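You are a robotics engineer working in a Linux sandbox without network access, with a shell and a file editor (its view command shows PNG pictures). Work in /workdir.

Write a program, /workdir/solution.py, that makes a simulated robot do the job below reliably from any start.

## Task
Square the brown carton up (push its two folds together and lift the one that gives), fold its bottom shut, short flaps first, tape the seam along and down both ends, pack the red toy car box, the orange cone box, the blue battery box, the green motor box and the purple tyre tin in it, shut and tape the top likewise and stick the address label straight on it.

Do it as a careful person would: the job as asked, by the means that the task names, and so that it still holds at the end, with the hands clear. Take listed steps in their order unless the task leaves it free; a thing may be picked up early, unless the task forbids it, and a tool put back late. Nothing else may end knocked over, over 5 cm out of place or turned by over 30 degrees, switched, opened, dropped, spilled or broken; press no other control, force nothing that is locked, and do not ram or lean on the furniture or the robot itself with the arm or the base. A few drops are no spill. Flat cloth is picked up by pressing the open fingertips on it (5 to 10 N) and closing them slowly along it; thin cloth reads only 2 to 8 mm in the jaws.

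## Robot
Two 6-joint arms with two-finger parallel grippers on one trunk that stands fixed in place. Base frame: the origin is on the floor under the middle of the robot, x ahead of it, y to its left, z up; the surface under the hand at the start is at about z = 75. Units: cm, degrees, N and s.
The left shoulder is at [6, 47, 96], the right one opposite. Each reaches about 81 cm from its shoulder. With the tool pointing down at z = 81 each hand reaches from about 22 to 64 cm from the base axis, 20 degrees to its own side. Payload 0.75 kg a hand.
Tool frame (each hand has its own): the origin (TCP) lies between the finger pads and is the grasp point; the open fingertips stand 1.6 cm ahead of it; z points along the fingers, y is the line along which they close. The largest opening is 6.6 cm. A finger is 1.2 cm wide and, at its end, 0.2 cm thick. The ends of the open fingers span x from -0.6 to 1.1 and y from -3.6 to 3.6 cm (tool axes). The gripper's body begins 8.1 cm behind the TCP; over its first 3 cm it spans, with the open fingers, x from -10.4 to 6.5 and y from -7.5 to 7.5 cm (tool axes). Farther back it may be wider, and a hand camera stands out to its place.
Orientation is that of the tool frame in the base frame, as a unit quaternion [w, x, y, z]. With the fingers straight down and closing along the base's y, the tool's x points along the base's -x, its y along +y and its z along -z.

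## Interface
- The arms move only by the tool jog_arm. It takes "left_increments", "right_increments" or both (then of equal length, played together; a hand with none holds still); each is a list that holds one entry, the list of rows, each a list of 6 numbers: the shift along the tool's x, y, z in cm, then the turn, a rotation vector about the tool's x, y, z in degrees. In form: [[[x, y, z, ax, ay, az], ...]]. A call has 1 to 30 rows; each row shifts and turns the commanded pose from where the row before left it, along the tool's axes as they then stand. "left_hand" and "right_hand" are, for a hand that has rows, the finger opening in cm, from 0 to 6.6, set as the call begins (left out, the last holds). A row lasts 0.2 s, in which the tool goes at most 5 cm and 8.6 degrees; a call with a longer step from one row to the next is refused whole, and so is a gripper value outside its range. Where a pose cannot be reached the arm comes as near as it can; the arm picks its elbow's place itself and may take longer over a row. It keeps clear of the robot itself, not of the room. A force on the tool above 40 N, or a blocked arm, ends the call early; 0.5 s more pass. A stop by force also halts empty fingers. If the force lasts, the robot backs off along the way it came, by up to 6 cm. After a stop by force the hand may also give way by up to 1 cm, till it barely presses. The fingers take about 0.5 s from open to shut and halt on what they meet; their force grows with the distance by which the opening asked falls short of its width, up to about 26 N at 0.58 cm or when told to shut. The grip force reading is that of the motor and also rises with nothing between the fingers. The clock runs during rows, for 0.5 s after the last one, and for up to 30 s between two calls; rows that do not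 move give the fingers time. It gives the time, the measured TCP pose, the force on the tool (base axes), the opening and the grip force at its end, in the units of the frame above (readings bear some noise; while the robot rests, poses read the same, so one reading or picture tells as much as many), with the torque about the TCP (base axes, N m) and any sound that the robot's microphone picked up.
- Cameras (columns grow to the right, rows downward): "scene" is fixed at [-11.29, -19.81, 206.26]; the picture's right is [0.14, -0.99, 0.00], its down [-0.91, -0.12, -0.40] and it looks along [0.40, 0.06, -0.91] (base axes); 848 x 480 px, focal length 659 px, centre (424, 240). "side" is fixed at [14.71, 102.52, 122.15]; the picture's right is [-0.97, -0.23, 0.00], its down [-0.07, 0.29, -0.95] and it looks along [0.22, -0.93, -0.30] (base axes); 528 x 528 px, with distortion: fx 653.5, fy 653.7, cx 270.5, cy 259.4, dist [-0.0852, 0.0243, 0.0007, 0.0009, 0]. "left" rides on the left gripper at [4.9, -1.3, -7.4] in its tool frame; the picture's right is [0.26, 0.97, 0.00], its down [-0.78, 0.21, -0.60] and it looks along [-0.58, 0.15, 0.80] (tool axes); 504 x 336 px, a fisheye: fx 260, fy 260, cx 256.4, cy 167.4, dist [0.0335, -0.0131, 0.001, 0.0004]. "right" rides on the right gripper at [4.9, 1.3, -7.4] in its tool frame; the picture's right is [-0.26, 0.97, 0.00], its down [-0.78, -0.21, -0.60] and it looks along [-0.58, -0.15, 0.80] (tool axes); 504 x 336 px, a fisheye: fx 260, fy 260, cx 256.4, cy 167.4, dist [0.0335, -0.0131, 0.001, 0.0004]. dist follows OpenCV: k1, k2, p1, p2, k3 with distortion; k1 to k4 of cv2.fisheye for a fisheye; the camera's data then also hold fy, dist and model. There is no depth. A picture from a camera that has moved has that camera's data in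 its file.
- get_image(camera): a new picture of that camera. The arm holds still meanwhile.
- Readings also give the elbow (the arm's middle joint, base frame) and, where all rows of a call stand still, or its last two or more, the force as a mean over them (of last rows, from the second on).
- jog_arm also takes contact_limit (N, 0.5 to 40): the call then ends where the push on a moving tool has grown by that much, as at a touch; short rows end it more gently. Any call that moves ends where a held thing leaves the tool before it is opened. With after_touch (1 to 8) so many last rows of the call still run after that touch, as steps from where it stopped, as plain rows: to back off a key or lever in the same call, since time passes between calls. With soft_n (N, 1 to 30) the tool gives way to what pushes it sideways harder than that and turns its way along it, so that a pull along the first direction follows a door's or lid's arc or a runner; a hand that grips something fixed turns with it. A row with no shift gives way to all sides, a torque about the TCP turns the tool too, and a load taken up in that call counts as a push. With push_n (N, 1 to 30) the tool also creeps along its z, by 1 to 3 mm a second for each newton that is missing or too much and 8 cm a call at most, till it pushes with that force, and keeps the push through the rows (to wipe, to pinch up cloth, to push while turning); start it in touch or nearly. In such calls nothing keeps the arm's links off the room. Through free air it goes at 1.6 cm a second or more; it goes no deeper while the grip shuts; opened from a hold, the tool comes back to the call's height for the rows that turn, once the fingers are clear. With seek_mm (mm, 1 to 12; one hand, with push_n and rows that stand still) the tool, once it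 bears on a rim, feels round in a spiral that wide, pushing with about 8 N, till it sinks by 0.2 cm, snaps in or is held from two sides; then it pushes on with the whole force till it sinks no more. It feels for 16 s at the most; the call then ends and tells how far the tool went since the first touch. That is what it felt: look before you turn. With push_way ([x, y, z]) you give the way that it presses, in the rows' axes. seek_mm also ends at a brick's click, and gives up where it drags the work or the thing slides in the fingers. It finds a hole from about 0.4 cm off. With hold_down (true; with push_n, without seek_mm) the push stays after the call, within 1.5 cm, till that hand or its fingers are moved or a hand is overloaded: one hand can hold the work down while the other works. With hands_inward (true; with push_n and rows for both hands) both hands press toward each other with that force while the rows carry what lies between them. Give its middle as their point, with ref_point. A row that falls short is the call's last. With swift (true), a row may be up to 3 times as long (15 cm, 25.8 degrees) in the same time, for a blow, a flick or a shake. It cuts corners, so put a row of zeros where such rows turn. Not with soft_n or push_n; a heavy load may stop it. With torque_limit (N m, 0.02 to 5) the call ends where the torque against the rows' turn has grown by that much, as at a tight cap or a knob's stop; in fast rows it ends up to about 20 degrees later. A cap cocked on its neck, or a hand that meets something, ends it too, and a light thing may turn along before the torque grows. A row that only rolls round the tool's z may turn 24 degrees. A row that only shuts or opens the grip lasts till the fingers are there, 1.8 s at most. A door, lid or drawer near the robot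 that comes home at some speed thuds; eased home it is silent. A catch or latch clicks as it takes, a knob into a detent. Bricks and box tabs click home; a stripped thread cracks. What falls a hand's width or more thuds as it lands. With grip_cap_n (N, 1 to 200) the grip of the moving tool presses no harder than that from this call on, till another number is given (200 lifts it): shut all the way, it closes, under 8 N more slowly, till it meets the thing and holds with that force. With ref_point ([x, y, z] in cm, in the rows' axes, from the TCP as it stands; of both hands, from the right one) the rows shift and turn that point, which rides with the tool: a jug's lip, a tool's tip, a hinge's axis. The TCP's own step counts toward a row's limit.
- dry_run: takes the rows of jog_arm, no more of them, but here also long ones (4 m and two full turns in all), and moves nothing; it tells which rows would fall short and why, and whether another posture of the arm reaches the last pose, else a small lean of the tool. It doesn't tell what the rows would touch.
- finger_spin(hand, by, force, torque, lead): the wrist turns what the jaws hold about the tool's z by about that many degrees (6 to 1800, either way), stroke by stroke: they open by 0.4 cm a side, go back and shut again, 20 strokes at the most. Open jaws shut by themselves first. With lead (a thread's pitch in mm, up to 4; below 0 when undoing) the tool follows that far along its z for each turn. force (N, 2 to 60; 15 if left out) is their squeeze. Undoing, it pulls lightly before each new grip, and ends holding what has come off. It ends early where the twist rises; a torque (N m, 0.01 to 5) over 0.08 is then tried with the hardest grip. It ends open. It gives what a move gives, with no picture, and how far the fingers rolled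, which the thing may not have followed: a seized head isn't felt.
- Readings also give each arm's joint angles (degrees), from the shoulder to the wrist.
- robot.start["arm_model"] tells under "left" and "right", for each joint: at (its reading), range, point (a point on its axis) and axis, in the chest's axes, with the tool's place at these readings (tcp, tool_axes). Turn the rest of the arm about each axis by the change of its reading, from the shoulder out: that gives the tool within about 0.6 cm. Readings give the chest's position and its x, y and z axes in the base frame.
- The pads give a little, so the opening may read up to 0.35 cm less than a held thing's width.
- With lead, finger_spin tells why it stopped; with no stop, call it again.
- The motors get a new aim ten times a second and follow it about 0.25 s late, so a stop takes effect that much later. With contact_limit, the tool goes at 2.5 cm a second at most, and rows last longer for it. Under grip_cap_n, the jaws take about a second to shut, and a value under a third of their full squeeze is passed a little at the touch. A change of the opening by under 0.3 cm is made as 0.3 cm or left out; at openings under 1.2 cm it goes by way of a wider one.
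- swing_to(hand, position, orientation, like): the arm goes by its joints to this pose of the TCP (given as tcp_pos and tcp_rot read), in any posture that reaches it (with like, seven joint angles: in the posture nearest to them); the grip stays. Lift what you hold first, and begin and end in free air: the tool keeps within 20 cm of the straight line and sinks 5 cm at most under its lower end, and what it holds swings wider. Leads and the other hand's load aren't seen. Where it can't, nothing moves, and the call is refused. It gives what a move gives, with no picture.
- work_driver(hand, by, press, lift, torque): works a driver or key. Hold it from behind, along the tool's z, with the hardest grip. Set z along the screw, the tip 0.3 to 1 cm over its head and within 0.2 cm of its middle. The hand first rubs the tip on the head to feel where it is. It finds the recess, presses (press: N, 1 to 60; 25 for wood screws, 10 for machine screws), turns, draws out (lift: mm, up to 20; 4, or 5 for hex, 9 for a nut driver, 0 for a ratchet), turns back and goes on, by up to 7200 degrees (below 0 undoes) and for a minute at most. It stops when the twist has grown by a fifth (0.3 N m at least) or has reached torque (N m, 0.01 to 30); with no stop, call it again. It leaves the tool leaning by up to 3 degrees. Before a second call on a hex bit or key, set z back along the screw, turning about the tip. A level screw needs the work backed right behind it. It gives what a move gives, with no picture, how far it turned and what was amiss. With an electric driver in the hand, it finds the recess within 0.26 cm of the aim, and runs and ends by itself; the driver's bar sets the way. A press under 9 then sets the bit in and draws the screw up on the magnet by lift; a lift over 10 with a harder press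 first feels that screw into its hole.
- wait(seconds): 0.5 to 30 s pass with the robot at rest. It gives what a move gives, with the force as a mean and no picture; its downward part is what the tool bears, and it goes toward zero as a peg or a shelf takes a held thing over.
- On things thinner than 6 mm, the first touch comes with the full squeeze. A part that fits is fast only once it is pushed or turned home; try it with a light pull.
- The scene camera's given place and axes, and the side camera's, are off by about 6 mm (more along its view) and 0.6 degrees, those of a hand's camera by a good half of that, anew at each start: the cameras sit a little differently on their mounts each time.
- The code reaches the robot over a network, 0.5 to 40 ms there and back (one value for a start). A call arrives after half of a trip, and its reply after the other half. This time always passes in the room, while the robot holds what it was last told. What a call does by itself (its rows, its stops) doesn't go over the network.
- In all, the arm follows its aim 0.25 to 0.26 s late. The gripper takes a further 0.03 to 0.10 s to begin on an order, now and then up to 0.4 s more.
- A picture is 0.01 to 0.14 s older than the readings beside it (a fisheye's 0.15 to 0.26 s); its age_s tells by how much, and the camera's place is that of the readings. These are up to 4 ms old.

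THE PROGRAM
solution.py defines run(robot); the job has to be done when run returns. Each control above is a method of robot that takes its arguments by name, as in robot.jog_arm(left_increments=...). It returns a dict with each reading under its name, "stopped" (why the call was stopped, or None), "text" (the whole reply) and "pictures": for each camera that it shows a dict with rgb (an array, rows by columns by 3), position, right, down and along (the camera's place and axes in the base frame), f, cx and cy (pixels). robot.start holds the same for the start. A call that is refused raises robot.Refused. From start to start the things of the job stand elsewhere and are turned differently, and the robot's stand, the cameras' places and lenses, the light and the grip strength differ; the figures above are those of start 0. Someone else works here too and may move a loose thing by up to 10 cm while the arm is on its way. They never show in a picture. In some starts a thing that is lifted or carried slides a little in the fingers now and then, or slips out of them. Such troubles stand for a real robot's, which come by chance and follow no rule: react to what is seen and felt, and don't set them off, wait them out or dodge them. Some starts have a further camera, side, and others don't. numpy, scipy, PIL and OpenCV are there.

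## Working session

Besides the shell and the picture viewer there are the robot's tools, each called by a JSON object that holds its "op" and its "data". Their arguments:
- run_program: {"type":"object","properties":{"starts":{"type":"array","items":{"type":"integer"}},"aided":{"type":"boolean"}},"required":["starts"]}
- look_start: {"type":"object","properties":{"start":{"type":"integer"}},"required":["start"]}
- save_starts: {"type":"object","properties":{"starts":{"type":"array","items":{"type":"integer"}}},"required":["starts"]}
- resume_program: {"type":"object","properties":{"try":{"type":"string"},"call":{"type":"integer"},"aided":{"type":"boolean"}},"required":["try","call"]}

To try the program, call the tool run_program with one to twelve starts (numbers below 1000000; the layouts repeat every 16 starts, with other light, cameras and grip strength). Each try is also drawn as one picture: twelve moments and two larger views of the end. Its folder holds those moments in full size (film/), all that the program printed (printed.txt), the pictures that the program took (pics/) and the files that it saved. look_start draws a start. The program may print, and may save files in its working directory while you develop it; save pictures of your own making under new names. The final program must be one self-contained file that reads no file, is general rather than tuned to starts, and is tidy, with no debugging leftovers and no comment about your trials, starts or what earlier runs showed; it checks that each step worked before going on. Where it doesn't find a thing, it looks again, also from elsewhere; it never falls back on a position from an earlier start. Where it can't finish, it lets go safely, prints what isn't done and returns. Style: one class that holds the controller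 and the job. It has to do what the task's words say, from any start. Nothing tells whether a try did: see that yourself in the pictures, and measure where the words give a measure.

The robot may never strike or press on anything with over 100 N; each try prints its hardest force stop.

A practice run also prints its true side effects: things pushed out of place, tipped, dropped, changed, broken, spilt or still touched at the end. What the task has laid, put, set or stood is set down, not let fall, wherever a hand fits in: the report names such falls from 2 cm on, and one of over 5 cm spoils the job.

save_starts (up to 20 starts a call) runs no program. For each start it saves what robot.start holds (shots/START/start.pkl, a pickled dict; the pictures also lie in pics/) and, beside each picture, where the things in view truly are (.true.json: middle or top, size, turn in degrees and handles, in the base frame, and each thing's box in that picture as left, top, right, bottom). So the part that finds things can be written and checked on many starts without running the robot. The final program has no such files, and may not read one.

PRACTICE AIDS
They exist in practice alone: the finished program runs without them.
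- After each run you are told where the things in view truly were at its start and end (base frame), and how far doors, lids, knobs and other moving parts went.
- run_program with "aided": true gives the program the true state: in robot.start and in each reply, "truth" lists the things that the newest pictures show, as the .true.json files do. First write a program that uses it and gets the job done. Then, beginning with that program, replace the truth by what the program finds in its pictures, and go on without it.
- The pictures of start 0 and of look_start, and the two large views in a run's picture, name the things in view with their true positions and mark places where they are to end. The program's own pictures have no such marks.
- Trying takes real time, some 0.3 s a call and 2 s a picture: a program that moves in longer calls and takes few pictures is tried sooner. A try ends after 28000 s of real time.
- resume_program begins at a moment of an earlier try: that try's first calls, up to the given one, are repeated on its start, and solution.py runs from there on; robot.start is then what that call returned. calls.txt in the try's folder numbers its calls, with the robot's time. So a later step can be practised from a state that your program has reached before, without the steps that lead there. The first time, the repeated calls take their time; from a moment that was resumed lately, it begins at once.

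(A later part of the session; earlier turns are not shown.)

{"op": "run_program", "data": {"starts": [176,177,178,179,181,183,186,187,188,190,191,204], "aided": true}}

```text
start 176: the program ran to its end; ended at 1308 s after 674 calls; force stops 0; side effects: none; picture: runs/119_start176/film.png
truly, at the start (base frame, cm): brown carton middle [42.5, -19.2, 75.2], turned -86.0 degrees; red toy car box middle [32.7, 14.3, 77.2], turned -90.0 degrees; brown carton inside top [38.1, -19.5, 82.8], turned -86.0 degrees; orange cone box middle [40.1, 14.7, 77.0], turned -90.0 degrees; blue battery box middle [47.0, 11.5, 77.2], turned -90.0 degrees; green motor box middle [41.1, 3.5, 76.9], turned -90.0 degrees; purple tyre tin middle [33.1, 3.1, 77.2], turned -90.0 degrees; address label middle [62.0, 3.2, 82.5], turned -94.0 degrees; grey order tray middle [39.5, 9.5, 75.6], turned -90.0 degrees; brown carton front bottom flap middle [33.6, -19.9, 75.2], turned to 0.0 degrees (shut 90.0, open 0.0); brown carton left bottom flap middle [33.8, -16.3, 75.8], turned to 0.0 degrees (shut 90.0, open 0.0); brown carton back bottom flap middle [34.8, -34.8, 76.1], turned to 0.0 degrees (shut 90.0, open 0.0); brown carton left wall middle [42.2, -15.7, 75.8], turned to 2.0 degrees (shut 90.0, open 0.0); brown carton back wall middle [43.7, -34.1, 76.1], turned to 178.0 degrees (shut 90.0, open 0.0); brown carton right bottom flap middle [35.5, -38.3, 75.4], turned to -0.0 degrees (shut 90.0, open 0.0); brown carton left top flap middle [50.7, -15.0, 75.8], turned to 0.0 degrees (shut 90.0, open 0.0)
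truly, at the end (base frame, cm): brown carton middle [42.0, -8.8, 80.2], turned -9.0 degrees; red toy car box middle [46.9, -14.5, 77.5], turned 81.0 degrees; brown carton inside top [40.7, -16.3, 75.8], turned -9.0 degrees; orange cone box middle [36.1, -12.0, 77.3], turned 81.0 degrees; blue battery box middle [41.7, -12.3, 77.1], turned 81.0 degrees; green motor box middle [35.0, -19.7, 77.2], turned 83.0 degrees; purple tyre tin middle [40.5, -20.5, 77.1], turned 149.0 degrees; address label middle [41.1, -13.9, 85.6], turned -100.0 degrees; brown carton left top flap middle [33.6, -15.1, 84.9], turned to 90.0 degrees (shut 90.0, open 0.0); brown carton left wall middle [29.8, -14.6, 80.2], turned to 89.0 degrees (shut 90.0, open 0.0); brown carton back top flap middle [40.3, -20.2, 85.3], turned to 89.6 degrees (shut 90.0, open 0.0); brown carton back wall middle [39.7, -24.0, 80.2], turned to 91.0 degrees (shut 90.0, open 0.0); brown carton left bottom flap middle [33.6, -15.1, 75.5], turned to 89.7 degrees (shut 90.0, open 0.0); brown carton front top flap middle [41.4, -12.5, 85.3], turned to 90.3 degrees (shut 90.0, open 0.0); brown carton back bottom flap middle [40.3, -20.2, 75.2], turned to 90.0 degrees (shut 90.0, open 0.0)
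truly, parts that move: brown carton front bottom flap turns from 90 (shut) to 0 (open) degrees: 0 at the start, -3.6 to 90.4 on the way, 90 at the end; brown carton left bottom flap turns from 90 (shut) to 0 (open) degrees: 0 at the start, 0 to 106.1 on the way, 89.7 at the end; brown carton back bottom flap turns from 90 (shut) to 0 (open) degrees: 0 at the start, -1.5 to 90.4 on the way, 90 at the end; brown carton left wall turns from 90 (shut) to 0 (open) degrees: 2 at the start, 2 to 89.8 on the way, 89 at the end; brown carton back wall turns from 90 (shut) to 0 (open) degrees: 178 at the start, 90.2 to 178 on the way, 91 at the end; brown carton right bottom flap turns from 90 (shut) to 0 (open) degrees: -0 at the start, -0 to 99.2 on the way, 89.7 at the end; brown carton left top flap turns from 90 (shut) to 0 (open) degrees: 0 at the start, 0 to 110.5 on the way, 90 at the end; brown carton front top flap turns from 90 (shut) to 0 (open) degrees: 0 at the start, -3 to 90.4 on the way, 90.3 at the end
ALL DONE

start 177: the program ran to its end; ended at 1540 s after 828 calls; force stops 2, the hardest at 40 N; side effects: none; picture: runs/119_start177/film.png
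truly, at the start (base frame, cm): brown carton middle [43.8, -6.8, 75.2], turned -79.0 degrees; red toy car box middle [37.7, 29.3, 77.2], turned -90.0 degrees; brown carton inside top [39.5, -7.7, 82.8], turned -79.0 degrees; orange cone box middle [45.1, 29.7, 77.0], turned -90.0 degrees; blue battery box middle [52.0, 26.5, 77.2], turned -90.0 degrees; green motor box middle [46.1, 18.5, 76.9], turned -90.0 degrees; purple tyre tin middle [38.1, 18.1, 77.2], turned -90.0 degrees; address label middle [65.2, 17.9, 82.5], turned -93.0 degrees; brown carton left bottom flap middle [34.8, -5.0, 75.8], turned to 0.0 degrees (shut 90.0, open 0.0); brown carton front bottom flap middle [35.1, -8.5, 75.2], turned to 0.0 degrees (shut 90.0, open 0.0); brown carton left wall middle [43.2, -3.4, 75.8], turned to 2.0 degrees (shut 90.0, open 0.0); brown carton back bottom flap middle [38.1, -23.2, 76.1], turned to 0.0 degrees (shut 90.0, open 0.0); brown carton left top flap middle [51.5, -1.7, 75.8], turned to 0.0 degrees (shut 90.0, open 0.0); brown carton back wall middle [46.8, -21.5, 76.1], turned to 178.0 degrees (shut 90.0, open 0.0); brown carton front top flap middle [52.6, -5.1, 75.2], turned to 0.0 degrees (shut 90.0, open 0.0); brown carton right bottom flap middle [39.1, -26.6, 75.4], turned to -0.0 degrees (shut 90.0, open 0.0)
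truly, at the end (base frame, cm): brown carton middle [42.4, -4.4, 80.2], turned -11.0 degrees; red toy car box middle [47.4, -10.2, 77.5], turned 78.0 degrees; brown carton inside top [40.9, -12.0, 75.8], turned -11.0 degrees; orange cone box middle [35.7, -7.9, 77.3], turned 78.0 degrees; blue battery box middle [41.6, -8.4, 77.1], turned -101.0 degrees; green motor box middle [35.0, -15.1, 77.2], turned -100.0 degrees; purple tyre tin middle [40.7, -15.9, 77.1], turned -36.0 degrees; address label middle [41.2, -9.6, 85.6], turned -101.0 degrees; brown carton left top flap middle [33.8, -10.6, 84.9], turned to 90.0 degrees (shut 90.0, open 0.0); brown carton left wall middle [30.1, -9.9, 80.2], turned to 89.0 degrees (shut 90.0, open 0.0); brown carton back top flap middle [40.5, -15.8, 85.3], turned to 89.6 degrees (shut 90.0, open 0.0); brown carton back wall middle [39.7, -19.6, 80.2], turned to 91.0 degrees (shut 90.0, open 0.0); brown carton left bottom flap middle [33.8, -10.6, 75.5], turned to 89.7 degrees (shut 90.0, open 0.0); brown carton front top flap middle [41.7, -8.2, 85.3], turned to 90.3 degrees (shut 90.0, open 0.0)
truly, parts that move: brown carton left bottom flap turns from 90 (shut) to 0 (open) degrees: 0 at the start, 0 to 112.2 on the way, 89.7 at the end; brown carton front bottom flap turns from 90 (shut) to 0 (open) degrees: 0 at the start, -2.8 to 90.4 on the way, 90 at the end; brown carton left wall turns from 90 (shut) to 0 (open) degrees: 2 at the start, 2 to 91.5 on the way, 89 at the end; brown carton back bottom flap turns from 90 (shut) to 0 (open) degrees: 0 at the start, -2.7 to 90.4 on the way, 90 at the end; brown carton left top flap turns from 90 (shut) to 0 (open) degrees: 0 at the start, 0 to 107.4 on the way, 90 at the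 end; brown carton back wall turns from 90 (shut) to 0 (open) degrees: 178 at the start, 88.5 to 178 on the way, 91 at the end; brown carton front top flap turns from 90 (shut) to 0 (open) degrees: 0 at the start, -3.3 to 90.4 on the way, 90.3 at the end; brown carton right bottom flap turns from 90 (shut) to 0 (open) degrees: -0 at the start, -0 to 94.1 on the way, 89.7 at the end
While packing the green box: the green box is not between the fingers
While packing the green box: an arm was stopped on its way (stopped in row 4 (right hand): the force on the tool passed its limit at 40 N (the readings are from after the stop); the commanded pose is now the measured one)
While packing the green box: an arm was stopped on its way (stopped in row 4 (right hand): the force on the tool passed its limit at 40 N (the readings are from after the stop); the commanded pose is now the measured one)
ALL DONE

start 178: the program ran to its end; ended at 1394 s after 740 calls; force stops 0; side effects: none; picture: runs/119_start178/film.png
truly, at the start (base frame, cm): brown carton middle [37.9, -3.6, 75.2], turned -80.0 degrees; red toy car box middle [27.7, 29.3, 77.2], turned -90.0 degrees; brown carton inside top [33.5, -4.4, 82.8], turned -80.0 degrees; orange cone box middle [35.1, 29.7, 77.0], turned -90.0 degrees; blue battery box middle [42.0, 26.5, 77.2], turned -90.0 degrees; green motor box middle [36.1, 18.5, 76.9], turned -90.0 degrees; purple tyre tin middle [28.1, 18.1, 77.2], turned -90.0 degrees; address label middle [53.8, 16.8, 82.5], turned -90.0 degrees; grey order tray middle [34.5, 24.5, 75.6], turned -90.0 degrees; brown carton left bottom flap middle [29.0, -1.6, 75.8], turned to 0.0 degrees (shut 90.0, open 0.0); label feeder middle [56.4,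 16.8, 78.7], turned -90.0 degrees; brown carton front bottom flap middle [29.2, -5.1, 75.2], turned to 0.0 degrees (shut 90.0, open 0.0); brown carton left wall middle [37.3, -0.2, 75.8], turned to 2.0 degrees (shut 90.0, open 0.0); remote control middle [56.2, 44.0, 76.3], turned -86.0 degrees; brown carton back bottom flap middle [31.7, -19.9, 76.1], turned to 0.0 degrees (shut 90.0, open 0.0); brown carton left top flap middle [45.7, 1.3, 75.8], turned to 0.0 degrees (shut 90.0, open 0.0)
truly, at the end (base frame, cm): brown carton middle [38.9, -3.6, 80.2], turned -10.0 degrees; red toy car box middle [44.1, -9.4, 77.5], turned -99.0 degrees; brown carton inside top [37.5, -11.2, 75.8], turned -10.0 degrees; orange cone box middle [32.4, -6.9, 77.3], turned 79.0 degrees; blue battery box middle [38.5, -7.4, 77.1], turned -101.0 degrees; green motor box middle [31.9, -14.4, 77.2], turned -101.0 degrees; address label middle [38.1, -9.0, 85.5], turned -101.0 degrees; brown carton left top flap middle [30.4, -9.8, 84.9], turned to 90.0 degrees (shut 90.0, open 0.0); brown carton left wall middle [26.6, -9.2, 80.2], turned to 89.1 degrees (shut 90.0, open 0.0); brown carton back top flap middle [37.1, -15.0, 85.3], turned to 90.2 degrees (shut 90.0, open 0.0); brown carton back wall middle [36.4, -18.8, 80.2], turned to 90.9 degrees (shut 90.0, open 0.0); grey order tray middle [34.5, 24.5, 75.6], turned -90.0 degrees; brown carton left bottom flap middle [30.4, -9.8, 75.5], turned to 89.7 degrees (shut 90.0, open 0.0); brown carton front top flap middle [38.2, -7.4, 85.3], turned to 90.3 degrees (shut 90.0, open 0.0); brown carton back bottom flap middle [37.1, -15.0, 75.2], turned to 90.0 degrees (shut 90.0, open 0.0); brown carton right top flap middle [44.9, -12.6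, 84.9], turned to 90.0 degrees (shut 90.0, open 0.0)
truly, parts that move: brown carton left bottom flap turns from 90 (shut) to 0 (open) degrees: 0 at the start, 0 to 114.8 on the way, 89.7 at the end; brown carton front bottom flap turns from 90 (shut) to 0 (open) degrees: 0 at the start, -3.5 to 90.4 on the way, 90 at the end; brown carton left wall turns from 90 (shut) to 0 (open) degrees: 2 at the start, 2 to 91.1 on the way, 89.1 at the end; brown carton back bottom flap turns from 90 (shut) to 0 (open) degrees: 0 at the start, -1.9 to 90.3 on the way, 90 at the end; brown carton left top flap turns from 90 (shut) to 0 (open) degrees: 0 at the start, 0 to 108.6 on the way, 90 at the end; brown carton right bottom flap turns from 90 (shut) to 0 (open) degrees: -0 at the start, -0 to 93 on the way, 89.7 at the end; brown carton back wall turns from 90 (shut) to 0 (open) degrees: 178 at the start, 88.9 to 178 on the way, 90.9 at the end; brown carton right wall turns from 90 (shut) to 0 (open) degrees: 2 at the start, 2 to 91.1 on the way, 89.1 at the end
ALL DONE

start 179: the program ran to its end; ended at 2185 s after 1022 calls; force stops 0; side effects: none; picture: runs/119_start179/film.png
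truly, at the start (base frame, cm): brown carton middle [38.3, -6.0, 75.2], turned -101.0 degrees; red toy car box middle [32.7, 24.3, 77.2], turned -90.0 degrees; brown carton inside top [33.9, -5.2, 82.8], turned -101.0 degrees; orange cone box middle [40.1, 24.7, 77.0], turned -90.0 degrees; blue battery box middle [47.0, 21.5, 77.2], turned -90.0 degrees; green motor box middle [41.1, 13.5, 76.9], turned -90.0 degrees; purple tyre tin middle [33.1, 13.1, 77.2], turned -90.0 degrees; address label middle [59.4, 12.7, 82.5], turned -83.0 degrees; brown carton front bottom flap middle [29.6, -4.3, 75.2], turned to 0.0 degrees (shut 90.0, open 0.0); brown carton left wall middle [39.0, -2.6, 75.8], turned to 2.0 degrees (shut 90.0, open 0.0); brown carton left bottom flap middle [30.6, -0.9, 75.8], turned to 0.0 degrees (shut 90.0, open 0.0); brown carton back wall middle [35.4, -20.7, 76.1], turned to 178.0 degrees (shut 90.0, open 0.0); brown carton back bottom flap middle [26.7, -19.0, 76.1], turned to 0.0 degrees (shut 90.0, open 0.0); grey order tray middle [39.5, 19.5, 75.6], turned -90.0 degrees; brown carton right wall middle [34.7, -24.2, 75.4], turned to 2.0 degrees (shut 90.0, open 0.0); brown carton front top flap middle [47.0, -7.7, 75.2], turned to 0.0 degrees (shut 90.0, open 0.0)
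truly, at the end (base frame, cm): brown carton middle [40.8, -4.5, 87.6], turned 169.0 degrees; red toy car box middle [32.7, 24.3, 77.2], turned -90.0 degrees; brown carton inside top [39.3, -12.0, 92.1], turned 169.0 degrees; orange cone box middle [40.1, 24.7, 77.0], turned -90.0 degrees; blue battery box middle [47.0, 21.5, 77.2], turned -90.0 degrees; green motor box middle [41.1, 13.5, 76.9], turned -90.0 degrees; purple tyre tin middle [36.0, 16.2, 77.2], turned -88.0 degrees; address label middle [59.4, 12.7, 82.5], turned -83.0 degrees; brown carton right wall middle [28.2, -9.9, 87.6], turned to 88.9 degrees (shut 90.0, open 0.0); brown carton right bottom flap middle [31.9, -10.7, 92.3], turned to 90.0 degrees (shut 90.0, open 0.0); brown carton back bottom flap middle [38.3, -15.8, 93.0], turned to 85.0 degrees (shut 90.0, open 0.0); brown carton right top flap middle [28.2, -9.8, 79.2], turned to -0.0 degrees (shut 90.0, open 0.0); brown carton front bottom flap middle [40.1, -8.3, 92.7], turned to 90.3 degrees (shut 90.0, open 0.0); brown carton back wall middle [37.6, -19.5, 87.6], turned to 91.1 degrees (shut 90.0, open 0.0); brown carton back top flap middle [37.6, -19.5, 78.8], turned to 0.9 degrees (shut 90.0, open 0.0); brown carton left bottom flap middle [46.4, -13.4, 92.3], turned to 90.0 degrees (shut 90.0, open 0.0)
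truly, parts that move: brown carton front bottom flap turns from 90 (shut) to 0 (open) degrees: 0 at the start, -2.8 to 90.4 on the way, 90.3 at the end; brown carton left wall turns from 90 (shut) to 0 (open) degrees: 2 at the start, 2 to 91.8 on the way, 88.9 at the end; brown carton left bottom flap turns from 90 (shut) to 0 (open) degrees: 0 at the start, 0 to 114.6 on the way, 90 at the end; brown carton back wall turns from 90 (shut) to 0 (open) degrees: 178 at the start, 88.2 to 178 on the way, 91.1 at the end; brown carton back bottom flap turns from 90 (shut) to 0 (open) degrees: 0 at the start, -3 to 90.3 on the way, 85 at the end; brown carton right wall turns from 90 (shut) to 0 (open) degrees: 2 at the start, 2 to 91.8 on the way, 88.9 at the end; brown carton front top flap turns from 90 (shut) to 0 (open) degrees: 0 at the start, 0 to 2.1 on the way, 0.4 at the end; brown carton right bottom flap turns from 90 (shut) to 0 (open) degrees: -0 at the start, -0 to 91.2 on the way, 90 at the end
While taping its bottom: some of the tape is missing
While taping its bottom: some of the tape is missing
While taping its bottom: some of the tape is missing
While taping its bottom: some of the tape is missing
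FAIL taping its bottom 1022

start 181: the program ran to its end; ended at 1339 s after 701 calls; force stops 0; side effects: none; picture: runs/119_start181/film.png
truly, at the start (base frame, cm): brown carton middle [46.0, -13.6, 75.2], turned -85.0 degrees; red toy car box middle [37.7, 19.3, 77.2], turned -90.0 degrees; brown carton inside top [41.5, -14.0, 82.8], turned -85.0 degrees; orange cone box middle [45.1, 19.7, 77.0], turned -90.0 degrees; blue battery box middle [52.0, 16.5, 77.2], turned -90.0 degrees; green motor box middle [46.1, 8.5, 76.9], turned -90.0 degrees; purple tyre tin middle [38.1, 8.1, 77.2], turned -90.0 degrees; address label middle [62.8, 7.4, 82.5], turned -91.0 degrees; grey order tray middle [44.5, 14.5, 75.6], turned -90.0 degrees; brown carton left bottom flap middle [37.2, -10.9, 75.8], turned to 0.0 degrees (shut 90.0, open 0.0); brown carton front bottom flap middle [37.1, -14.4, 75.2], turned to 0.0 degrees (shut 90.0, open 0.0); label feeder middle [65.4, 7.3, 78.7], turned -91.0 degrees; brown carton left wall middle [45.7, -10.1, 75.8], turned to 2.0 degrees (shut 90.0, open 0.0); brown carton back bottom flap middle [38.5, -29.3, 76.1], turned to 0.0 degrees (shut 90.0, open 0.0); brown carton left top flap middle [54.1, -9.3, 75.8], turned to 0.0 degrees (shut 90.0, open 0.0); remote control middle [66.2, 34.0, 76.3], turned -86.0 degrees
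truly, at the end (base frame, cm): brown carton middle [41.8, -3.7, 80.2], turned -13.0 degrees; red toy car box middle [46.3, -9.3, 77.5], turned -103.0 degrees; brown carton inside top [40.1, -11.2, 75.8], turned -13.0 degrees; orange cone box middle [35.5, -6.4, 77.3], turned 78.0 degrees; blue battery box middle [41.0, -7.2, 77.1], turned 77.0 degrees; green motor box middle [34.0, -13.9, 77.2], turned -105.0 degrees; purple tyre tin middle [39.7, -14.9, 77.1], turned 105.0 degrees; address label middle [40.6, -8.9, 85.6], turned -102.0 degrees; brown carton left top flap middle [33.0, -9.5, 84.9], turned to 90.0 degrees (shut 90.0, open 0.0); brown carton left wall middle [29.3, -8.7, 80.2], turned to 89.1 degrees (shut 90.0, open 0.0); brown carton back top flap middle [39.4, -15.0, 85.3], turned to 89.7 degrees (shut 90.0, open 0.0); brown carton back wall middle [38.5, -18.7, 80.2], turned to 90.9 degrees (shut 90.0, open 0.0); brown carton left bottom flap middle [33.0, -9.5, 75.5], turned to 89.7 degrees (shut 90.0, open 0.0); brown carton front top flap middle [40.9, -7.4, 85.3], turned to 90.3 degrees (shut 90.0, open 0.0); brown carton back bottom flap middle [39.4, -15.0, 75.2], turned to 90.0 degrees (shut 90.0, open 0.0)
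truly, parts that move: brown carton left bottom flap turns from 90 (shut) to 0 (open) degrees: 0 at the start, 0 to 112.5 on the way, 89.7 at the end; brown carton front bottom flap turns from 90 (shut) to 0 (open) degrees: 0 at the start, -3.2 to 90.4 on the way, 90 at the end; brown carton left wall turns from 90 (shut) to 0 (open) degrees: 2 at the start, 2 to 92.8 on the way, 89.1 at the end; brown carton back bottom flap turns from 90 (shut) to 0 (open) degrees: 0 at the start, -1.5 to 90.4 on the way, 90 at the end; brown carton left top flap turns from 90 (shut) to 0 (open) degrees: 0 at the start, 0 to 108.6 on the way, 90 at the end; brown carton right bottom flap turns from 90 (shut) to 0 (open) degrees: -0 at the start, -0 to 96.3 on the way, 89.7 at the end; brown carton front top flap turns from 90 (shut) to 0 (open) degrees: 0 at the start, -5.5 to 90.4 on the way, 90.3 at the end; brown carton back wall turns from 90 (shut) to 0 (open) degrees: 178 at the start, 87.2 to 178 on the way, 90.9 at the end
ALL DONE

start 183: the program ran to its end; ended at 1352 s after 721 calls; force stops 0; side effects: none; picture: runs/119_start183/film.png
truly, at the start (base frame, cm): brown carton middle [43.2, -3.4, 75.2], turned -74.0 degrees; red toy car box middle [32.9, 17.5, 77.2], turned -9.0 degrees; brown carton inside top [38.9, -4.6, 82.8], turned -74.0 degrees; orange cone box middle [33.7, 24.9, 77.0], turned -9.0 degrees; blue battery box middle [37.9, 31.2, 77.2], turned -9.0 degrees; green motor box middle [44.9, 24.1, 76.9], turned -9.0 degrees; purple tyre tin middle [44.0, 16.2, 77.2], turned -9.0 degrees; address label middle [60.9, 18.4, 82.5], turned -97.0 degrees; brown carton left bottom flap middle [34.1, -2.3, 75.8], turned to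 0.0 degrees (shut 90.0, open 0.0); brown carton front bottom flap middle [34.7, -5.8, 75.2], turned to 0.0 degrees (shut 90.0, open 0.0); grey order tray middle [38.7, 23.5, 75.6], turned -9.0 degrees; brown carton left wall middle [42.3, 0.0, 75.8], turned to 2.0 degrees (shut 90.0, open 0.0); brown carton back bottom flap middle [38.7, -20.2, 76.1], turned to 0.0 degrees (shut 90.0, open 0.0); brown carton right bottom flap middle [40.0, -23.5, 75.4], turned to -0.0 degrees (shut 90.0, open 0.0); brown carton back wall middle [47.2, -17.8, 76.1], turned to 178.0 degrees (shut 90.0, open 0.0); brown carton left top flap middle [50.5, 2.3, 75.8], turned to 0.0 degrees (shut 90.0, open 0.0)
truly, at the end (base frame, cm): brown carton middle [43.2, -4.1, 80.2], turned -12.0 degrees; red toy car box middle [47.7, -10.7, 77.5], turned -101.0 degrees; brown carton inside top [41.6, -11.7, 75.8], turned -12.0 degrees; orange cone box middle [36.8, -7.5, 77.3], turned 76.0 degrees; blue battery box middle [42.5, -8.1, 77.1], turned 79.0 degrees; green motor box middle [35.7, -14.9, 77.2], turned -102.0 degrees; purple tyre tin middle [41.4, -15.8, 77.1], turned -19.0 degrees; address label middle [42.6, -9.2, 85.5], turned -101.0 degrees; brown carton left top flap middle [34.5, -10.2, 84.9], turned to 90.0 degrees (shut 90.0, open 0.0); brown carton left wall middle [30.8, -9.4, 80.2], turned to 89.0 degrees (shut 90.0, open 0.0); brown carton back top flap middle [41.1, -15.5, 85.3], turned to 89.7 degrees (shut 90.0, open 0.0); brown carton back wall middle [40.3, -19.2, 80.2], turned to 91.0 degrees (shut 90.0, open 0.0); grey order tray middle [38.7, 23.5, 75.6], turned -9.0 degrees; brown carton left bottom flap middle [34.5, -10.2, 75.5], turned to 89.7 degrees (shut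 90.0, open 0.0); brown carton front top flap middle [42.4, -7.9, 85.3], turned to 90.3 degrees (shut 90.0, open 0.0)
truly, parts that move: brown carton left bottom flap turns from 90 (shut) to 0 (open) degrees: 0 at the start, 0 to 111.7 on the way, 89.7 at the end; brown carton front bottom flap turns from 90 (shut) to 0 (open) degrees: 0 at the start, -2.6 to 90.4 on the way, 90 at the end; brown carton left wall turns from 90 (shut) to 0 (open) degrees: 2 at the start, 2 to 92 on the way, 89 at the end; brown carton back bottom flap turns from 90 (shut) to 0 (open) degrees: 0 at the start, -2.6 to 90.4 on the way, 90 at the end; brown carton right bottom flap turns from 90 (shut) to 0 (open) degrees: -0 at the start, -0 to 102.6 on the way, 89.7 at the end; brown carton back wall turns from 90 (shut) to 0 (open) degrees: 178 at the start, 88 to 178 on the way, 91 at the end; brown carton left top flap turns from 90 (shut) to 0 (open) degrees: 0 at the start, 0 to 107.1 on the way, 90 at the end; brown carton front top flap turns from 90 (shut) to 0 (open) degrees: 0 at the start, -4.4 to 90.4 on the way, 90.3 at the end
ALL DONE

start 186: the program ran to its end; ended at 3152 s after 1566 calls; force stops 0; side effects: none; picture: runs/119_start186/film.png
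truly, at the start (base frame, cm): red toy car box middle [49.0, 25.5, 77.2], turned -179.0 degrees; brown carton inside top [45.6, -8.3, 82.8], turned -95.0 degrees; orange cone box middle [49.5, 18.1, 77.0], turned -179.0 degrees; blue battery box middle [46.5, 11.1, 77.2], turned -179.0 degrees; green motor box middle [38.4, 16.9, 76.9], turned -179.0 degrees; purple tyre tin middle [37.8, 24.9, 77.2], turned -179.0 degrees; address label middle [61.9, 7.8, 82.5], turned -93.0 degrees; brown carton front bottom flap middle [41.2, -7.9, 75.2], turned to 0.0 degrees (shut 90.0, open 0.0); brown carton left bottom flap middle [41.9, -4.5, 75.8], turned to 0.0 degrees (shut 90.0, open 0.0); brown carton back bottom flap middle [39.8, -22.8, 76.1], turned to 0.0 degrees (shut 90.0, open 0.0); grey order tray middle [44.3, 18.6, 75.6], turned -179.0 degrees; brown carton right bottom flap middle [39.9, -26.4, 75.4], turned to -0.0 degrees (shut 90.0, open 0.0); brown carton left wall middle [50.3, -5.2, 75.8], turned to 2.0 degrees (shut 90.0, open 0.0); brown carton back wall middle [48.6, -23.6, 76.1], turned to 178.0 degrees (shut 90.0, open 0.0); brown carton right wall middle [48.3, -27.2, 75.4], turned to 2.0 degrees (shut 90.0, open 0.0); brown carton left top flap middle [58.8, -6.0, 75.8], turned to 0.0 degrees (shut 90.0, open 0.0)
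truly, at the end (base frame, cm): brown carton middle [41.1, -5.5, 80.2], turned -11.0 degrees; red toy car box middle [45.3, -11.3, 77.5], turned -100.0 degrees; brown carton inside top [39.6, -13.0, 75.8], turned -11.0 degrees; orange cone box middle [35.2, -9.2, 77.3], turned -98.0 degrees; blue battery box middle [40.3, -9.4, 77.1], turned -100.0 degrees; green motor box middle [33.8, -15.7, 77.2], turned 80.0 degrees; purple tyre tin middle [39.4, -17.2, 77.2], turned -107.0 degrees; address label middle [40.2, -10.4, 86.1], turned -101.0 degrees; brown carton left top flap middle [32.5, -11.5, 84.9], turned to 90.0 degrees (shut 90.0, open 0.0); brown carton left wall middle [28.8, -10.8, 80.2], turned to 88.5 degrees (shut 90.0, open 0.0); brown carton back top flap middle [39.2, -16.9, 85.7], turned to 84.5 degrees (shut 90.0, open 0.0); brown carton back wall middle [38.4, -20.6, 80.2], turned to 91.5 degrees (shut 90.0, open 0.0); brown carton left bottom flap middle [32.5, -11.5, 75.5], turned to 89.7 degrees (shut 90.0, open 0.0); brown carton front top flap middle [40.3, -9.2, 85.3], turned to 90.3 degrees (shut 90.0, open 0.0); brown carton back bottom flap middle [39.2, -16.9, 75.2], turned to 90.0 degrees (shut 90.0, open 0.0)
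truly, parts that move: brown carton front bottom flap turns from 90 (shut) to 0 (open) degrees: 0 at the start, -2.5 to 90.4 on the way, 90 at the end; brown carton left bottom flap turns from 90 (shut) to 0 (open) degrees: 0 at the start, 0 to 113.8 on the way, 89.7 at the end; brown carton back bottom flap turns from 90 (shut) to 0 (open) degrees: 0 at the start, -3.6 to 90.3 on the way, 90 at the end; brown carton right bottom flap turns from 90 (shut) to 0 (open) degrees: -0 at the start, -0 to 90.1 on the way, 89.7 at the end; brown carton left wall turns from 90 (shut) to 0 (open) degrees: 2 at the start, 2 to 91.8 on the way, 88.5 at the end; brown carton back wall turns from 90 (shut) to 0 (open) degrees: 178 at the start, 88.3 to 178 on the way, 91.5 at the end; brown carton right wall turns from 90 (shut) to 0 (open) degrees: 2 at the start, 2 to 91.8 on the way, 88.5 at the end; brown carton left top flap turns from 90 (shut) to 0 (open) degrees: 0 at the start, 0 to 107.1 on the way, 90 at the end
While packing the purple tin: the purple tin is not between the fingers
While taping its top: some of the tape is missing
While taping its top: some of the tape is missing
While taping its top: some of the tape is missing
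ALL DONE

start 187: the program ran to its end; ended at 1662 s after 849 calls; force stops 0; side effects: none; picture: runs/119_start187/film.png
truly, at the start (base frame, cm): brown carton middle [41.1, -3.0, 75.2], turned -92.0 degrees; red toy car box middle [27.7, 29.3, 77.2], turned -90.0 degrees; brown carton inside top [36.6, -2.9, 82.8], turned -92.0 degrees; orange cone box middle [35.1, 29.7, 77.0], turned -90.0 degrees; blue battery box middle [42.0, 26.5, 77.2], turned -90.0 degrees; green motor box middle [36.1, 18.5, 76.9], turned -90.0 degrees; purple tyre tin middle [28.1, 18.1, 77.2], turned -90.0 degrees; address label middle [53.8, 17.8, 82.5], turned -86.0 degrees; brown carton left bottom flap middle [32.7, 0.8, 75.8], turned to 0.0 degrees (shut 90.0, open 0.0); brown carton front bottom flap middle [32.2, -2.7, 75.2], turned to 0.0 degrees (shut 90.0, open 0.0); brown carton left wall middle [41.2, 0.5, 75.8], turned to 2.0 degrees (shut 90.0, open 0.0); brown carton left top flap middle [49.7, 0.3, 75.8], turned to 0.0 degrees (shut 90.0, open 0.0); brown carton back bottom flap middle [31.8, -17.7, 76.1], turned to 0.0 degrees (shut 90.0, open 0.0); brown carton front top flap middle [50.0, -3.3, 75.2], turned to 0.0 degrees (shut 90.0, open 0.0); grey order tray middle [34.5, 24.5, 75.6], turned -90.0 degrees; brown carton back wall middle [40.6, -18.0, 76.1], turned to 178.0 degrees (shut 90.0, open 0.0)
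truly, at the end (base frame, cm): brown carton middle [39.3, -4.7, 80.2], turned -10.0 degrees; red toy car box middle [44.5, -10.3, 77.5], turned 83.0 degrees; brown carton inside top [38.0, -12.2, 75.8], turned -10.0 degrees; orange cone box middle [32.9, -8.3, 77.3], turned 77.0 degrees; blue battery box middle [39.0, -8.9, 77.1], turned -100.0 degrees; green motor box middle [32.0, -15.4, 77.2], turned -108.0 degrees; purple tyre tin middle [37.5, -16.1, 77.1], turned -15.0 degrees; address label middle [38.9, -9.6, 85.5], turned -100.0 degrees; brown carton left top flap middle [30.8, -10.9, 84.9], turned to 90.0 degrees (shut 90.0, open 0.0); brown carton left wall middle [27.1, -10.3, 80.2], turned to 89.0 degrees (shut 90.0, open 0.0); brown carton back top flap middle [37.5, -16.1, 85.3], turned to 89.6 degrees (shut 90.0, open 0.0); brown carton back wall middle [36.8, -19.8, 80.2], turned to 91.0 degrees (shut 90.0, open 0.0); grey order tray middle [34.5, 24.5, 75.6], turned -90.0 degrees; brown carton left bottom flap middle [30.8, -10.9, 75.5], turned to 89.7 degrees (shut 90.0, open 0.0); brown carton front top flap middle [38.6, -8.4, 85.3], turned to 90.3 degrees (shut 90.0, open 0.0); brown carton back bottom flap middle [37.5, -16.1, 75.2], turned to 90.0 degrees (shut 90.0, open 0.0)
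truly, parts that move: brown carton left bottom flap turns from 90 (shut) to 0 (open) degrees: 0 at the start, 0 to 108.4 on the way, 89.7 at the end; brown carton front bottom flap turns from 90 (shut) to 0 (open) degrees: 0 at the start, -2.5 to 90.4 on the way, 90 at the end; brown carton left wall turns from 90 (shut) to 0 (open) degrees: 2 at the start, 2 to 92.5 on the way, 89 at the end; brown carton left top flap turns from 90 (shut) to 0 (open) degrees: 0 at the start, 0 to 110.6 on the way, 90 at the end; brown carton back bottom flap turns from 90 (shut) to 0 (open) degrees: 0 at the start, -1.6 to 90.3 on the way, 90 at the end; brown carton front top flap turns from 90 (shut) to 0 (open) degrees: 0 at the start, -11.7 to 90.4 on the way, 90.3 at the end; brown carton back wall turns from 90 (shut) to 0 (open) degrees: 178 at the start, 87.6 to 178 on the way, 91 at the end; brown carton right bottom flap turns from 90 (shut) to 0 (open) degrees: -0 at the start, -0 to 108.9 on the way, 89.7 at the end
While folding its bottom shut: the left flap is jammed
ALL DONE

start 188: the program ran to its end; ended at 1448 s after 764 calls; force stops 0; side effects: green motor box was let fall 2 cm into its place; picture: runs/119_start188/film.png
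truly, at the start (base frame, cm): brown carton middle [51.6, -11.4, 75.2], turned -95.0 degrees; red toy car box middle [42.7, 24.3, 77.2], turned -90.0 degrees; brown carton inside top [47.1, -11.0, 82.8], turned -95.0 degrees; orange cone box middle [50.1, 24.7, 77.0], turned -90.0 degrees; blue battery box middle [57.0, 21.5, 77.2], turned -90.0 degrees; green motor box middle [51.1, 13.5, 76.9], turned -90.0 degrees; purple tyre tin middle [43.1, 13.1, 77.2], turned -90.0 degrees; address label middle [68.2, 12.8, 82.5], turned -85.0 degrees; brown carton front bottom flap middle [42.7, -10.7, 75.2], turned to 0.0 degrees (shut 90.0, open 0.0); brown carton left bottom flap middle [43.4, -7.2, 75.8], turned to 0.0 degrees (shut 90.0, open 0.0); brown carton back bottom flap middle [41.5, -25.6, 76.1], turned to 0.0 degrees (shut 90.0, open 0.0); grey order tray middle [49.5, 19.5, 75.6], turned -90.0 degrees; brown carton right bottom flap middle [41.6, -29.1, 75.4], turned to -0.0 degrees (shut 90.0, open 0.0); brown carton left wall middle [51.8, -7.9, 75.8], turned to 2.0 degrees (shut 90.0, open 0.0); brown carton back wall middle [50.4, -26.3, 76.1], turned to 178.0 degrees (shut 90.0, open 0.0); brown carton right wall middle [50.1, -29.8, 75.4], turned to 2.0 degrees (shut 90.0, open 0.0)
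truly, at the end (base frame, cm): brown carton middle [44.6, -4.8, 80.2], turned -16.0 degrees; red toy car box middle [48.8, -10.8, 77.5], turned -106.0 degrees; brown carton inside top [42.5, -12.1, 75.8], turned -16.0 degrees; orange cone box middle [37.3, -7.5, 77.3], turned 71.0 degrees; blue battery box middle [43.5, -8.3, 77.1], turned 74.0 degrees; green motor box middle [36.1, -14.0, 77.2], turned -105.0 degrees; purple tyre tin middle [41.9, -15.8, 77.1], turned -64.0 degrees; address label middle [43.0, -10.3, 85.5], turned -106.0 degrees; brown carton left top flap middle [35.5, -10.1, 84.9], turned to 90.0 degrees (shut 90.0, open 0.0); brown carton left wall middle [31.9, -9.1, 80.2], turned to 89.1 degrees (shut 90.0, open 0.0); brown carton back top flap middle [41.7, -15.9, 85.3], turned to 89.8 degrees (shut 90.0, open 0.0); brown carton back wall middle [40.6, -19.6, 80.2], turned to 90.9 degrees (shut 90.0, open 0.0); brown carton left bottom flap middle [35.5, -10.1, 75.5], turned to 89.7 degrees (shut 90.0, open 0.0)
truly, parts that move: brown carton front bottom flap turns from 90 (shut) to 0 (open) degrees: 0 at the start, -3.8 to 90.3 on the way, 90 at the end; brown carton left bottom flap turns from 90 (shut) to 0 (open) degrees: 0 at the start, 0 to 114.9 on the way, 89.7 at the end; brown carton back bottom flap turns from 90 (shut) to 0 (open) degrees: 0 at the start, -4.3 to 90.4 on the way, 90 at the end; brown carton right bottom flap turns from 90 (shut) to 0 (open) degrees: -0 at the start, -0 to 95 on the way, 89.7 at the end; brown carton left wall turns from 90 (shut) to 0 (open) degrees: 2 at the start, 2 to 90.7 on the way, 89.1 at the end; brown carton back wall turns from 90 (shut) to 0 (open) degrees: 178 at the start, 89.3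 to 178 on the way, 90.9 at the end; brown carton right wall turns from 90 (shut) to 0 (open) degrees: 2 at the start, 2 to 90.7 on the way, 89.1 at the end; brown carton left top flap turns from 90 (shut) to 0 (open) degrees: 0 at the start, 0 to 103.3 on the way, 90 at the end
While folding its bottom shut: the left flap is jammed
ALL DONE

start 190: the program ran to its end; ended at 687 s after 320 calls; force stops 3, the hardest at 47 N; side effects: none; picture: runs/119_start190/film.png
truly, at the start (base frame, cm): brown carton middle [41.3, -11.4, 75.2], turned -90.0 degrees; red toy car box middle [32.7, 24.3, 77.2], turned -90.0 degrees; brown carton inside top [36.8, -11.4, 82.8], turned -90.0 degrees; orange cone box middle [40.1, 24.7, 77.0], turned -90.0 degrees; blue battery box middle [47.0, 21.5, 77.2], turned -90.0 degrees; green motor box middle [41.1, 13.5, 76.9], turned -90.0 degrees; purple tyre tin middle [33.1, 13.1, 77.2], turned -90.0 degrees; address label middle [58.7, 13.6, 82.5], turned -93.0 degrees; brown carton left bottom flap middle [32.8, -7.9, 75.8], turned to 0.0 degrees (shut 90.0, open 0.0); brown carton front bottom flap middle [32.4, -11.4, 75.2], turned to 0.0 degrees (shut 90.0, open 0.0); brown carton left wall middle [41.3, -7.9, 75.8], turned to 2.0 degrees (shut 90.0, open 0.0); brown carton back bottom flap middle [32.3, -26.4, 76.1], turned to 0.0 degrees (shut 90.0, open 0.0); brown carton back wall middle [41.2, -26.4, 76.1], turned to 178.0 degrees (shut 90.0, open 0.0); brown carton left top flap middle [49.8, -7.9, 75.8], turned to 0.0 degrees (shut 90.0, open 0.0); brown carton front top flap middle [50.1, -11.4, 75.2], turned to 0.0 degrees (shut 90.0, open 0.0); brown carton right bottom flap middle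 [32.7, -29.9, 75.4], turned to -0.0 degrees (shut 90.0, open 0.0)
truly, at the end (base frame, cm): brown carton middle [45.4, 4.3, 87.6], turned 168.0 degrees; red toy car box middle [32.7, 24.3, 77.2], turned -90.0 degrees; brown carton inside top [43.8, -3.2, 92.1], turned 168.0 degrees; orange cone box middle [40.1, 24.7, 77.0], turned -90.0 degrees; blue battery box middle [47.0, 21.5, 77.2], turned -90.0 degrees; green motor box middle [41.1, 13.5, 76.9], turned -90.0 degrees; purple tyre tin middle [33.1, 13.1, 77.2], turned -90.0 degrees; address label middle [58.7, 13.6, 82.5], turned -93.0 degrees; brown carton right bottom flap middle [36.2, -1.7, 92.3], turned to 90.0 degrees (shut 90.0, open 0.0); brown carton right wall middle [32.6, -0.8, 87.6], turned to 87.4 degrees (shut 90.0, open 0.0); brown carton back bottom flap middle [42.4, -6.8, 92.7], turned to 89.9 degrees (shut 90.0, open 0.0); brown carton right top flap middle [32.6, -0.7, 79.2], turned to 0.0 degrees (shut 90.0, open 0.0); brown carton front bottom flap middle [44.6, 0.6, 92.7], turned to 90.3 degrees (shut 90.0, open 0.0); brown carton back wall middle [41.5, -10.6, 87.6], turned to 92.6 degrees (shut 90.0, open 0.0); brown carton left bottom flap middle [50.7, -4.5, 92.3], turned to 90.0 degrees (shut 90.0, open 0.0); brown carton back top flap middle [41.5, -10.6, 78.8], turned to -0.7 degrees (shut 90.0, open 0.0)
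truly, parts that move: brown carton left bottom flap turns from 90 (shut) to 0 (open) degrees: 0 at the start, 0 to 115 on the way, 90 at the end; brown carton front bottom flap turns from 90 (shut) to 0 (open) degrees: 0 at the start, -2.6 to 90.3 on the way, 90.3 at the end; brown carton left wall turns from 90 (shut) to 0 (open) degrees: 2 at the start, 2 to 90.6 on the way, 87.4 at the end; brown carton back bottom flap turns from 90 (shut) to 0 (open) degrees: 0 at the start, -3 to 90.4 on the way, 89.9 at the end; brown carton back wall turns from 90 (shut) to 0 (open) degrees: 178 at the start, 89.4 to 178 on the way, 92.6 at the end; brown carton left top flap turns from 90 (shut) to 0 (open) degrees: 0 at the start, 0 to 0 on the way, 0 at the end; brown carton front top flap turns from 90 (shut) to 0 (open) degrees: 0 at the start, -0.2 to 1.9 on the way, 1.5 at the end; brown carton right bottom flap turns from 90 (shut) to 0 (open) degrees: -0 at the start, -0 to 97.6 on the way, 90 at the end
While taping its bottom: an arm was stopped on its way (None)
While taping its bottom: an arm was stopped on its way (stopped in row 10 (right hand): the force on the tool passed its limit at 40 N (the readings are from after the stop); the commanded pose is now the measured one)
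While taping its bottom: an arm was stopped on its way (stopped in row 15 (left hand): the force on the tool passed its limit at 47 N (the readings are from after the stop) (hand on the other arm); the commanded pose is now the measured one)
While taping its bottom: an arm was stopped on its way (stopped in row 4 (right hand): the force on the tool passed its limit at 40 N (the readings are from after the stop) (hand on the other arm); the commanded pose is now the measured one)
FAIL taping its bottom 320

start 191: the program ran to its end; ended at 1296 s after 676 calls; force stops 0; side effects: green motor box was let fall 2 cm into its place; picture: runs/119_start191/film.png
truly, at the start (base frame, cm): brown carton middle [43.4, -22.5, 75.2], turned -112.0 degrees; red toy car box middle [44.9, 7.0, 77.2], turned 96.0 degrees; brown carton inside top [39.2, -20.9, 82.8], turned -112.0 degrees; orange cone box middle [37.6, 5.8, 77.0], turned 96.0 degrees; blue battery box middle [30.4, 8.2, 77.2], turned 96.0 degrees; green motor box middle [35.3, 16.8, 76.9], turned 96.0 degrees; purple tyre tin middle [43.3, 18.1, 77.2], turned 96.0 degrees; address label middle [57.7, 2.5, 82.5], turned -87.0 degrees; grey order tray middle [37.6, 11.0, 75.6], turned 96.0 degrees; brown carton left bottom flap middle [36.8, -16.1, 75.8], turned to 0.0 degrees (shut 90.0, open 0.0); brown carton front bottom flap middle [35.1, -19.2, 75.2], turned to 0.0 degrees (shut 90.0, open 0.0); brown carton left wall middle [44.7, -19.3, 75.8], turned to 2.0 degrees (shut 90.0, open 0.0); brown carton back bottom flap middle [29.6, -33.2, 76.1], turned to 0.0 degrees (shut 90.0, open 0.0); brown carton left top flap middle [52.6, -22.4, 75.8], turned to 0.0 degrees (shut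 90.0, open 0.0); brown carton back wall middle [37.8, -36.5, 76.1], turned to 178.0 degrees (shut 90.0, open 0.0); brown carton right bottom flap middle [28.6, -36.6, 75.4], turned to -0.0 degrees (shut 90.0, open 0.0)
truly, at the end (base frame, cm): brown carton middle [42.5, -7.5, 80.2], turned -10.0 degrees; red toy car box middle [47.4, -13.0, 77.5], turned 83.0 degrees; brown carton inside top [41.2, -15.1, 75.8], turned -10.0 degrees; orange cone box middle [36.7, -11.0, 77.3], turned 80.0 degrees; blue battery box middle [42.0, -11.5, 77.1], turned 81.0 degrees; green motor box middle [35.5, -18.2, 77.2], turned -99.0 degrees; purple tyre tin middle [41.2, -18.9, 77.1], turned 76.0 degrees; address label middle [41.4, -12.9, 85.6], turned -99.0 degrees; brown carton left top flap middle [34.1, -13.8, 84.9], turned to 90.0 degrees (shut 90.0, open 0.0); brown carton left wall middle [30.3, -13.3, 80.2], turned to 89.0 degrees (shut 90.0, open 0.0); brown carton back top flap middle [40.8, -18.9, 85.3], turned to 89.6 degrees (shut 90.0, open 0.0); brown carton back wall middle [40.2, -22.7, 80.2], turned to 91.0 degrees (shut 90.0, open 0.0); brown carton left bottom flap middle [34.1, -13.8, 75.5], turned to 89.7 degrees (shut 90.0, open 0.0); brown carton front top flap middle [41.9, -11.3, 85.3], turned to 90.3 degrees (shut 90.0, open 0.0); brown carton back bottom flap middle [40.8, -18.9, 75.2], turned to 90.0 degrees (shut 90.0, open 0.0); grey order tray middle [37.6, 11.0, 75.6], turned 96.0 degrees
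truly, parts that move: brown carton left bottom flap turns from 90 (shut) to 0 (open) degrees: 0 at the start, 0 to 112.3 on the way, 89.7 at the end; brown carton front bottom flap turns from 90 (shut) to 0 (open) degrees: 0 at the start, -2.6 to 90.4 on the way, 90 at the end; brown carton left wall turns from 90 (shut) to 0 (open) degrees: 2 at the start, 2 to 91.8 on the way, 89 at the end; brown carton back bottom flap turns from 90 (shut) to 0 (open) degrees: 0 at the start, -2.2 to 90.4 on the way, 90 at the end; brown carton left top flap turns from 90 (shut) to 0 (open) degrees: 0 at the start, 0 to 110.3 on the way, 90 at the end; brown carton back wall turns from 90 (shut) to 0 (open) degrees: 178 at the start, 88.2 to 178 on the way, 91 at the end; brown carton right bottom flap turns from 90 (shut) to 0 (open) degrees: -0 at the start, -0 to 95.2 on the way, 89.7 at the end; reverse button slides from 0 (shut) to 2 (open) mm: -0 at the start, -0 to -0 on the way, -0 at the end
ALL DONE

start 204: the program ran to its end; ended at 609 s after 281 calls; force stops 0; side effects: none; picture: runs/119_start204/film.png
truly, at the start (base frame, cm): brown carton middle [51.6, -11.4, 75.2], turned -95.0 degrees; red toy car box middle [42.7, 24.3, 77.2], turned -90.0 degrees; brown carton inside top [47.1, -11.0, 82.8], turned -95.0 degrees; orange cone box middle [50.1, 24.7, 77.0], turned -90.0 degrees; blue battery box middle [57.0, 21.5, 77.2], turned -90.0 degrees; green motor box middle [51.1, 13.5, 76.9], turned -90.0 degrees; purple tyre tin middle [43.1, 13.1, 77.2], turned -90.0 degrees; address label middle [68.2, 12.8, 82.5], turned -85.0 degrees; brown carton front bottom flap middle [42.7, -10.7, 75.2], turned to 0.0 degrees (shut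 90.0, open 0.0); brown carton left bottom flap middle [43.4, -7.2, 75.8], turned to 0.0 degrees (shut 90.0, open 0.0); brown carton back bottom flap middle [41.5, -25.6, 76.1], turned to 0.0 degrees (shut 90.0, open 0.0); brown carton left wall middle [51.8, -7.9, 75.8], turned to 2.0 degrees (shut 90.0, open 0.0); brown carton back wall middle [50.4, -26.3, 76.1], turned to 178.0 degrees (shut 90.0, open 0.0); grey order tray middle [49.5, 19.5, 75.6], turned -90.0 degrees; brown carton left top flap middle [60.3, -8.6, 75.8], turned to 0.0 degrees (shut 90.0, open 0.0); brown carton front top flap middle [60.4, -12.1, 75.2], turned to 0.0 degrees (shut 90.0, open 0.0)
truly, at the end (base frame, cm): brown carton middle [41.7, -10.3, 87.6], turned 163.0 degrees; red toy car box middle [42.7, 24.3, 77.2], turned -90.0 degrees; brown carton inside top [39.5, -17.7, 92.0], turned 163.0 degrees; orange cone box middle [50.1, 24.7, 77.0], turned -90.0 degrees; blue battery box middle [57.0, 21.5, 77.2], turned -90.0 degrees; green motor box middle [51.1, 13.5, 76.9], turned -90.0 degrees; purple tyre tin middle [43.1, 13.1, 77.2], turned -90.0 degrees; address label middle [68.2, 12.8, 82.5], turned -85.0 degrees; brown carton front bottom flap middle [40.6, -14.0, 92.7], turned to 90.3 degrees (shut 90.0, open 0.0); brown carton back bottom flap middle [38.0, -21.3, 92.6], turned to 89.4 degrees (shut 90.0, open 0.0); brown carton left bottom flap middle [46.4, -19.7, 92.3], turned to 90.0 degrees (shut 90.0, open 0.0); brown carton right bottom flap middle [32.2, -15.6, 92.2], turned to 90.0 degrees (shut 90.0, open 0.0); brown carton back wall middle [36.9, -24.9, 87.5], turned to 91.4 degrees (shut 90.0, open 0.0); brown carton left wall middle [50.0, -20.8, 87.6],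 turned to 88.6 degrees (shut 90.0, open 0.0); brown carton right wall middle [28.6, -14.4, 87.6], turned to 88.6 degrees (shut 90.0, open 0.0); brown carton front top flap middle [41.7, -10.2, 78.8], turned to -0.5 degrees (shut 90.0, open 0.0)
truly, parts that move: brown carton front bottom flap turns from 90 (shut) to 0 (open) degrees: 0 at the start, -3.7 to 90.3 on the way, 90.3 at the end; brown carton left bottom flap turns from 90 (shut) to 0 (open) degrees: 0 at the start, 0 to 113.3 on the way, 90 at the end; brown carton back bottom flap turns from 90 (shut) to 0 (open) degrees: 0 at the start, -1.5 to 90.4 on the way, 89.4 at the end; brown carton left wall turns from 90 (shut) to 0 (open) degrees: 2 at the start, 2 to 89.1 on the way, 88.6 at the end; brown carton back wall turns from 90 (shut) to 0 (open) degrees: 178 at the start, 90.9 to 178 on the way, 91.4 at the end; brown carton left top flap turns from 90 (shut) to 0 (open) degrees: 0 at the start, 0 to 1.4 on the way, 1.4 at the end; brown carton front top flap turns from 90 (shut) to 0 (open) degrees: 0 at the start, -7.3 to 1.4 on the way, -0.5 at the end; reverse button slides from 0 (shut) to 2 (open) mm: -0 at the start, -0 to -0 on the way, -0 at the end
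While folding its bottom shut: the left flap is jammed
While taping its bottom: the left hand cannot reach [ 41. -16.  97.]
While taping its bottom: the left hand cannot reach [ 41. -16.  98.]
While taping its bottom: unsupported operand type(s) for -: 'NoneType' and 'float'
While taping its bottom: unsupported operand type(s) for -: 'NoneType' and 'float'
FAIL taping its bottom 281
```

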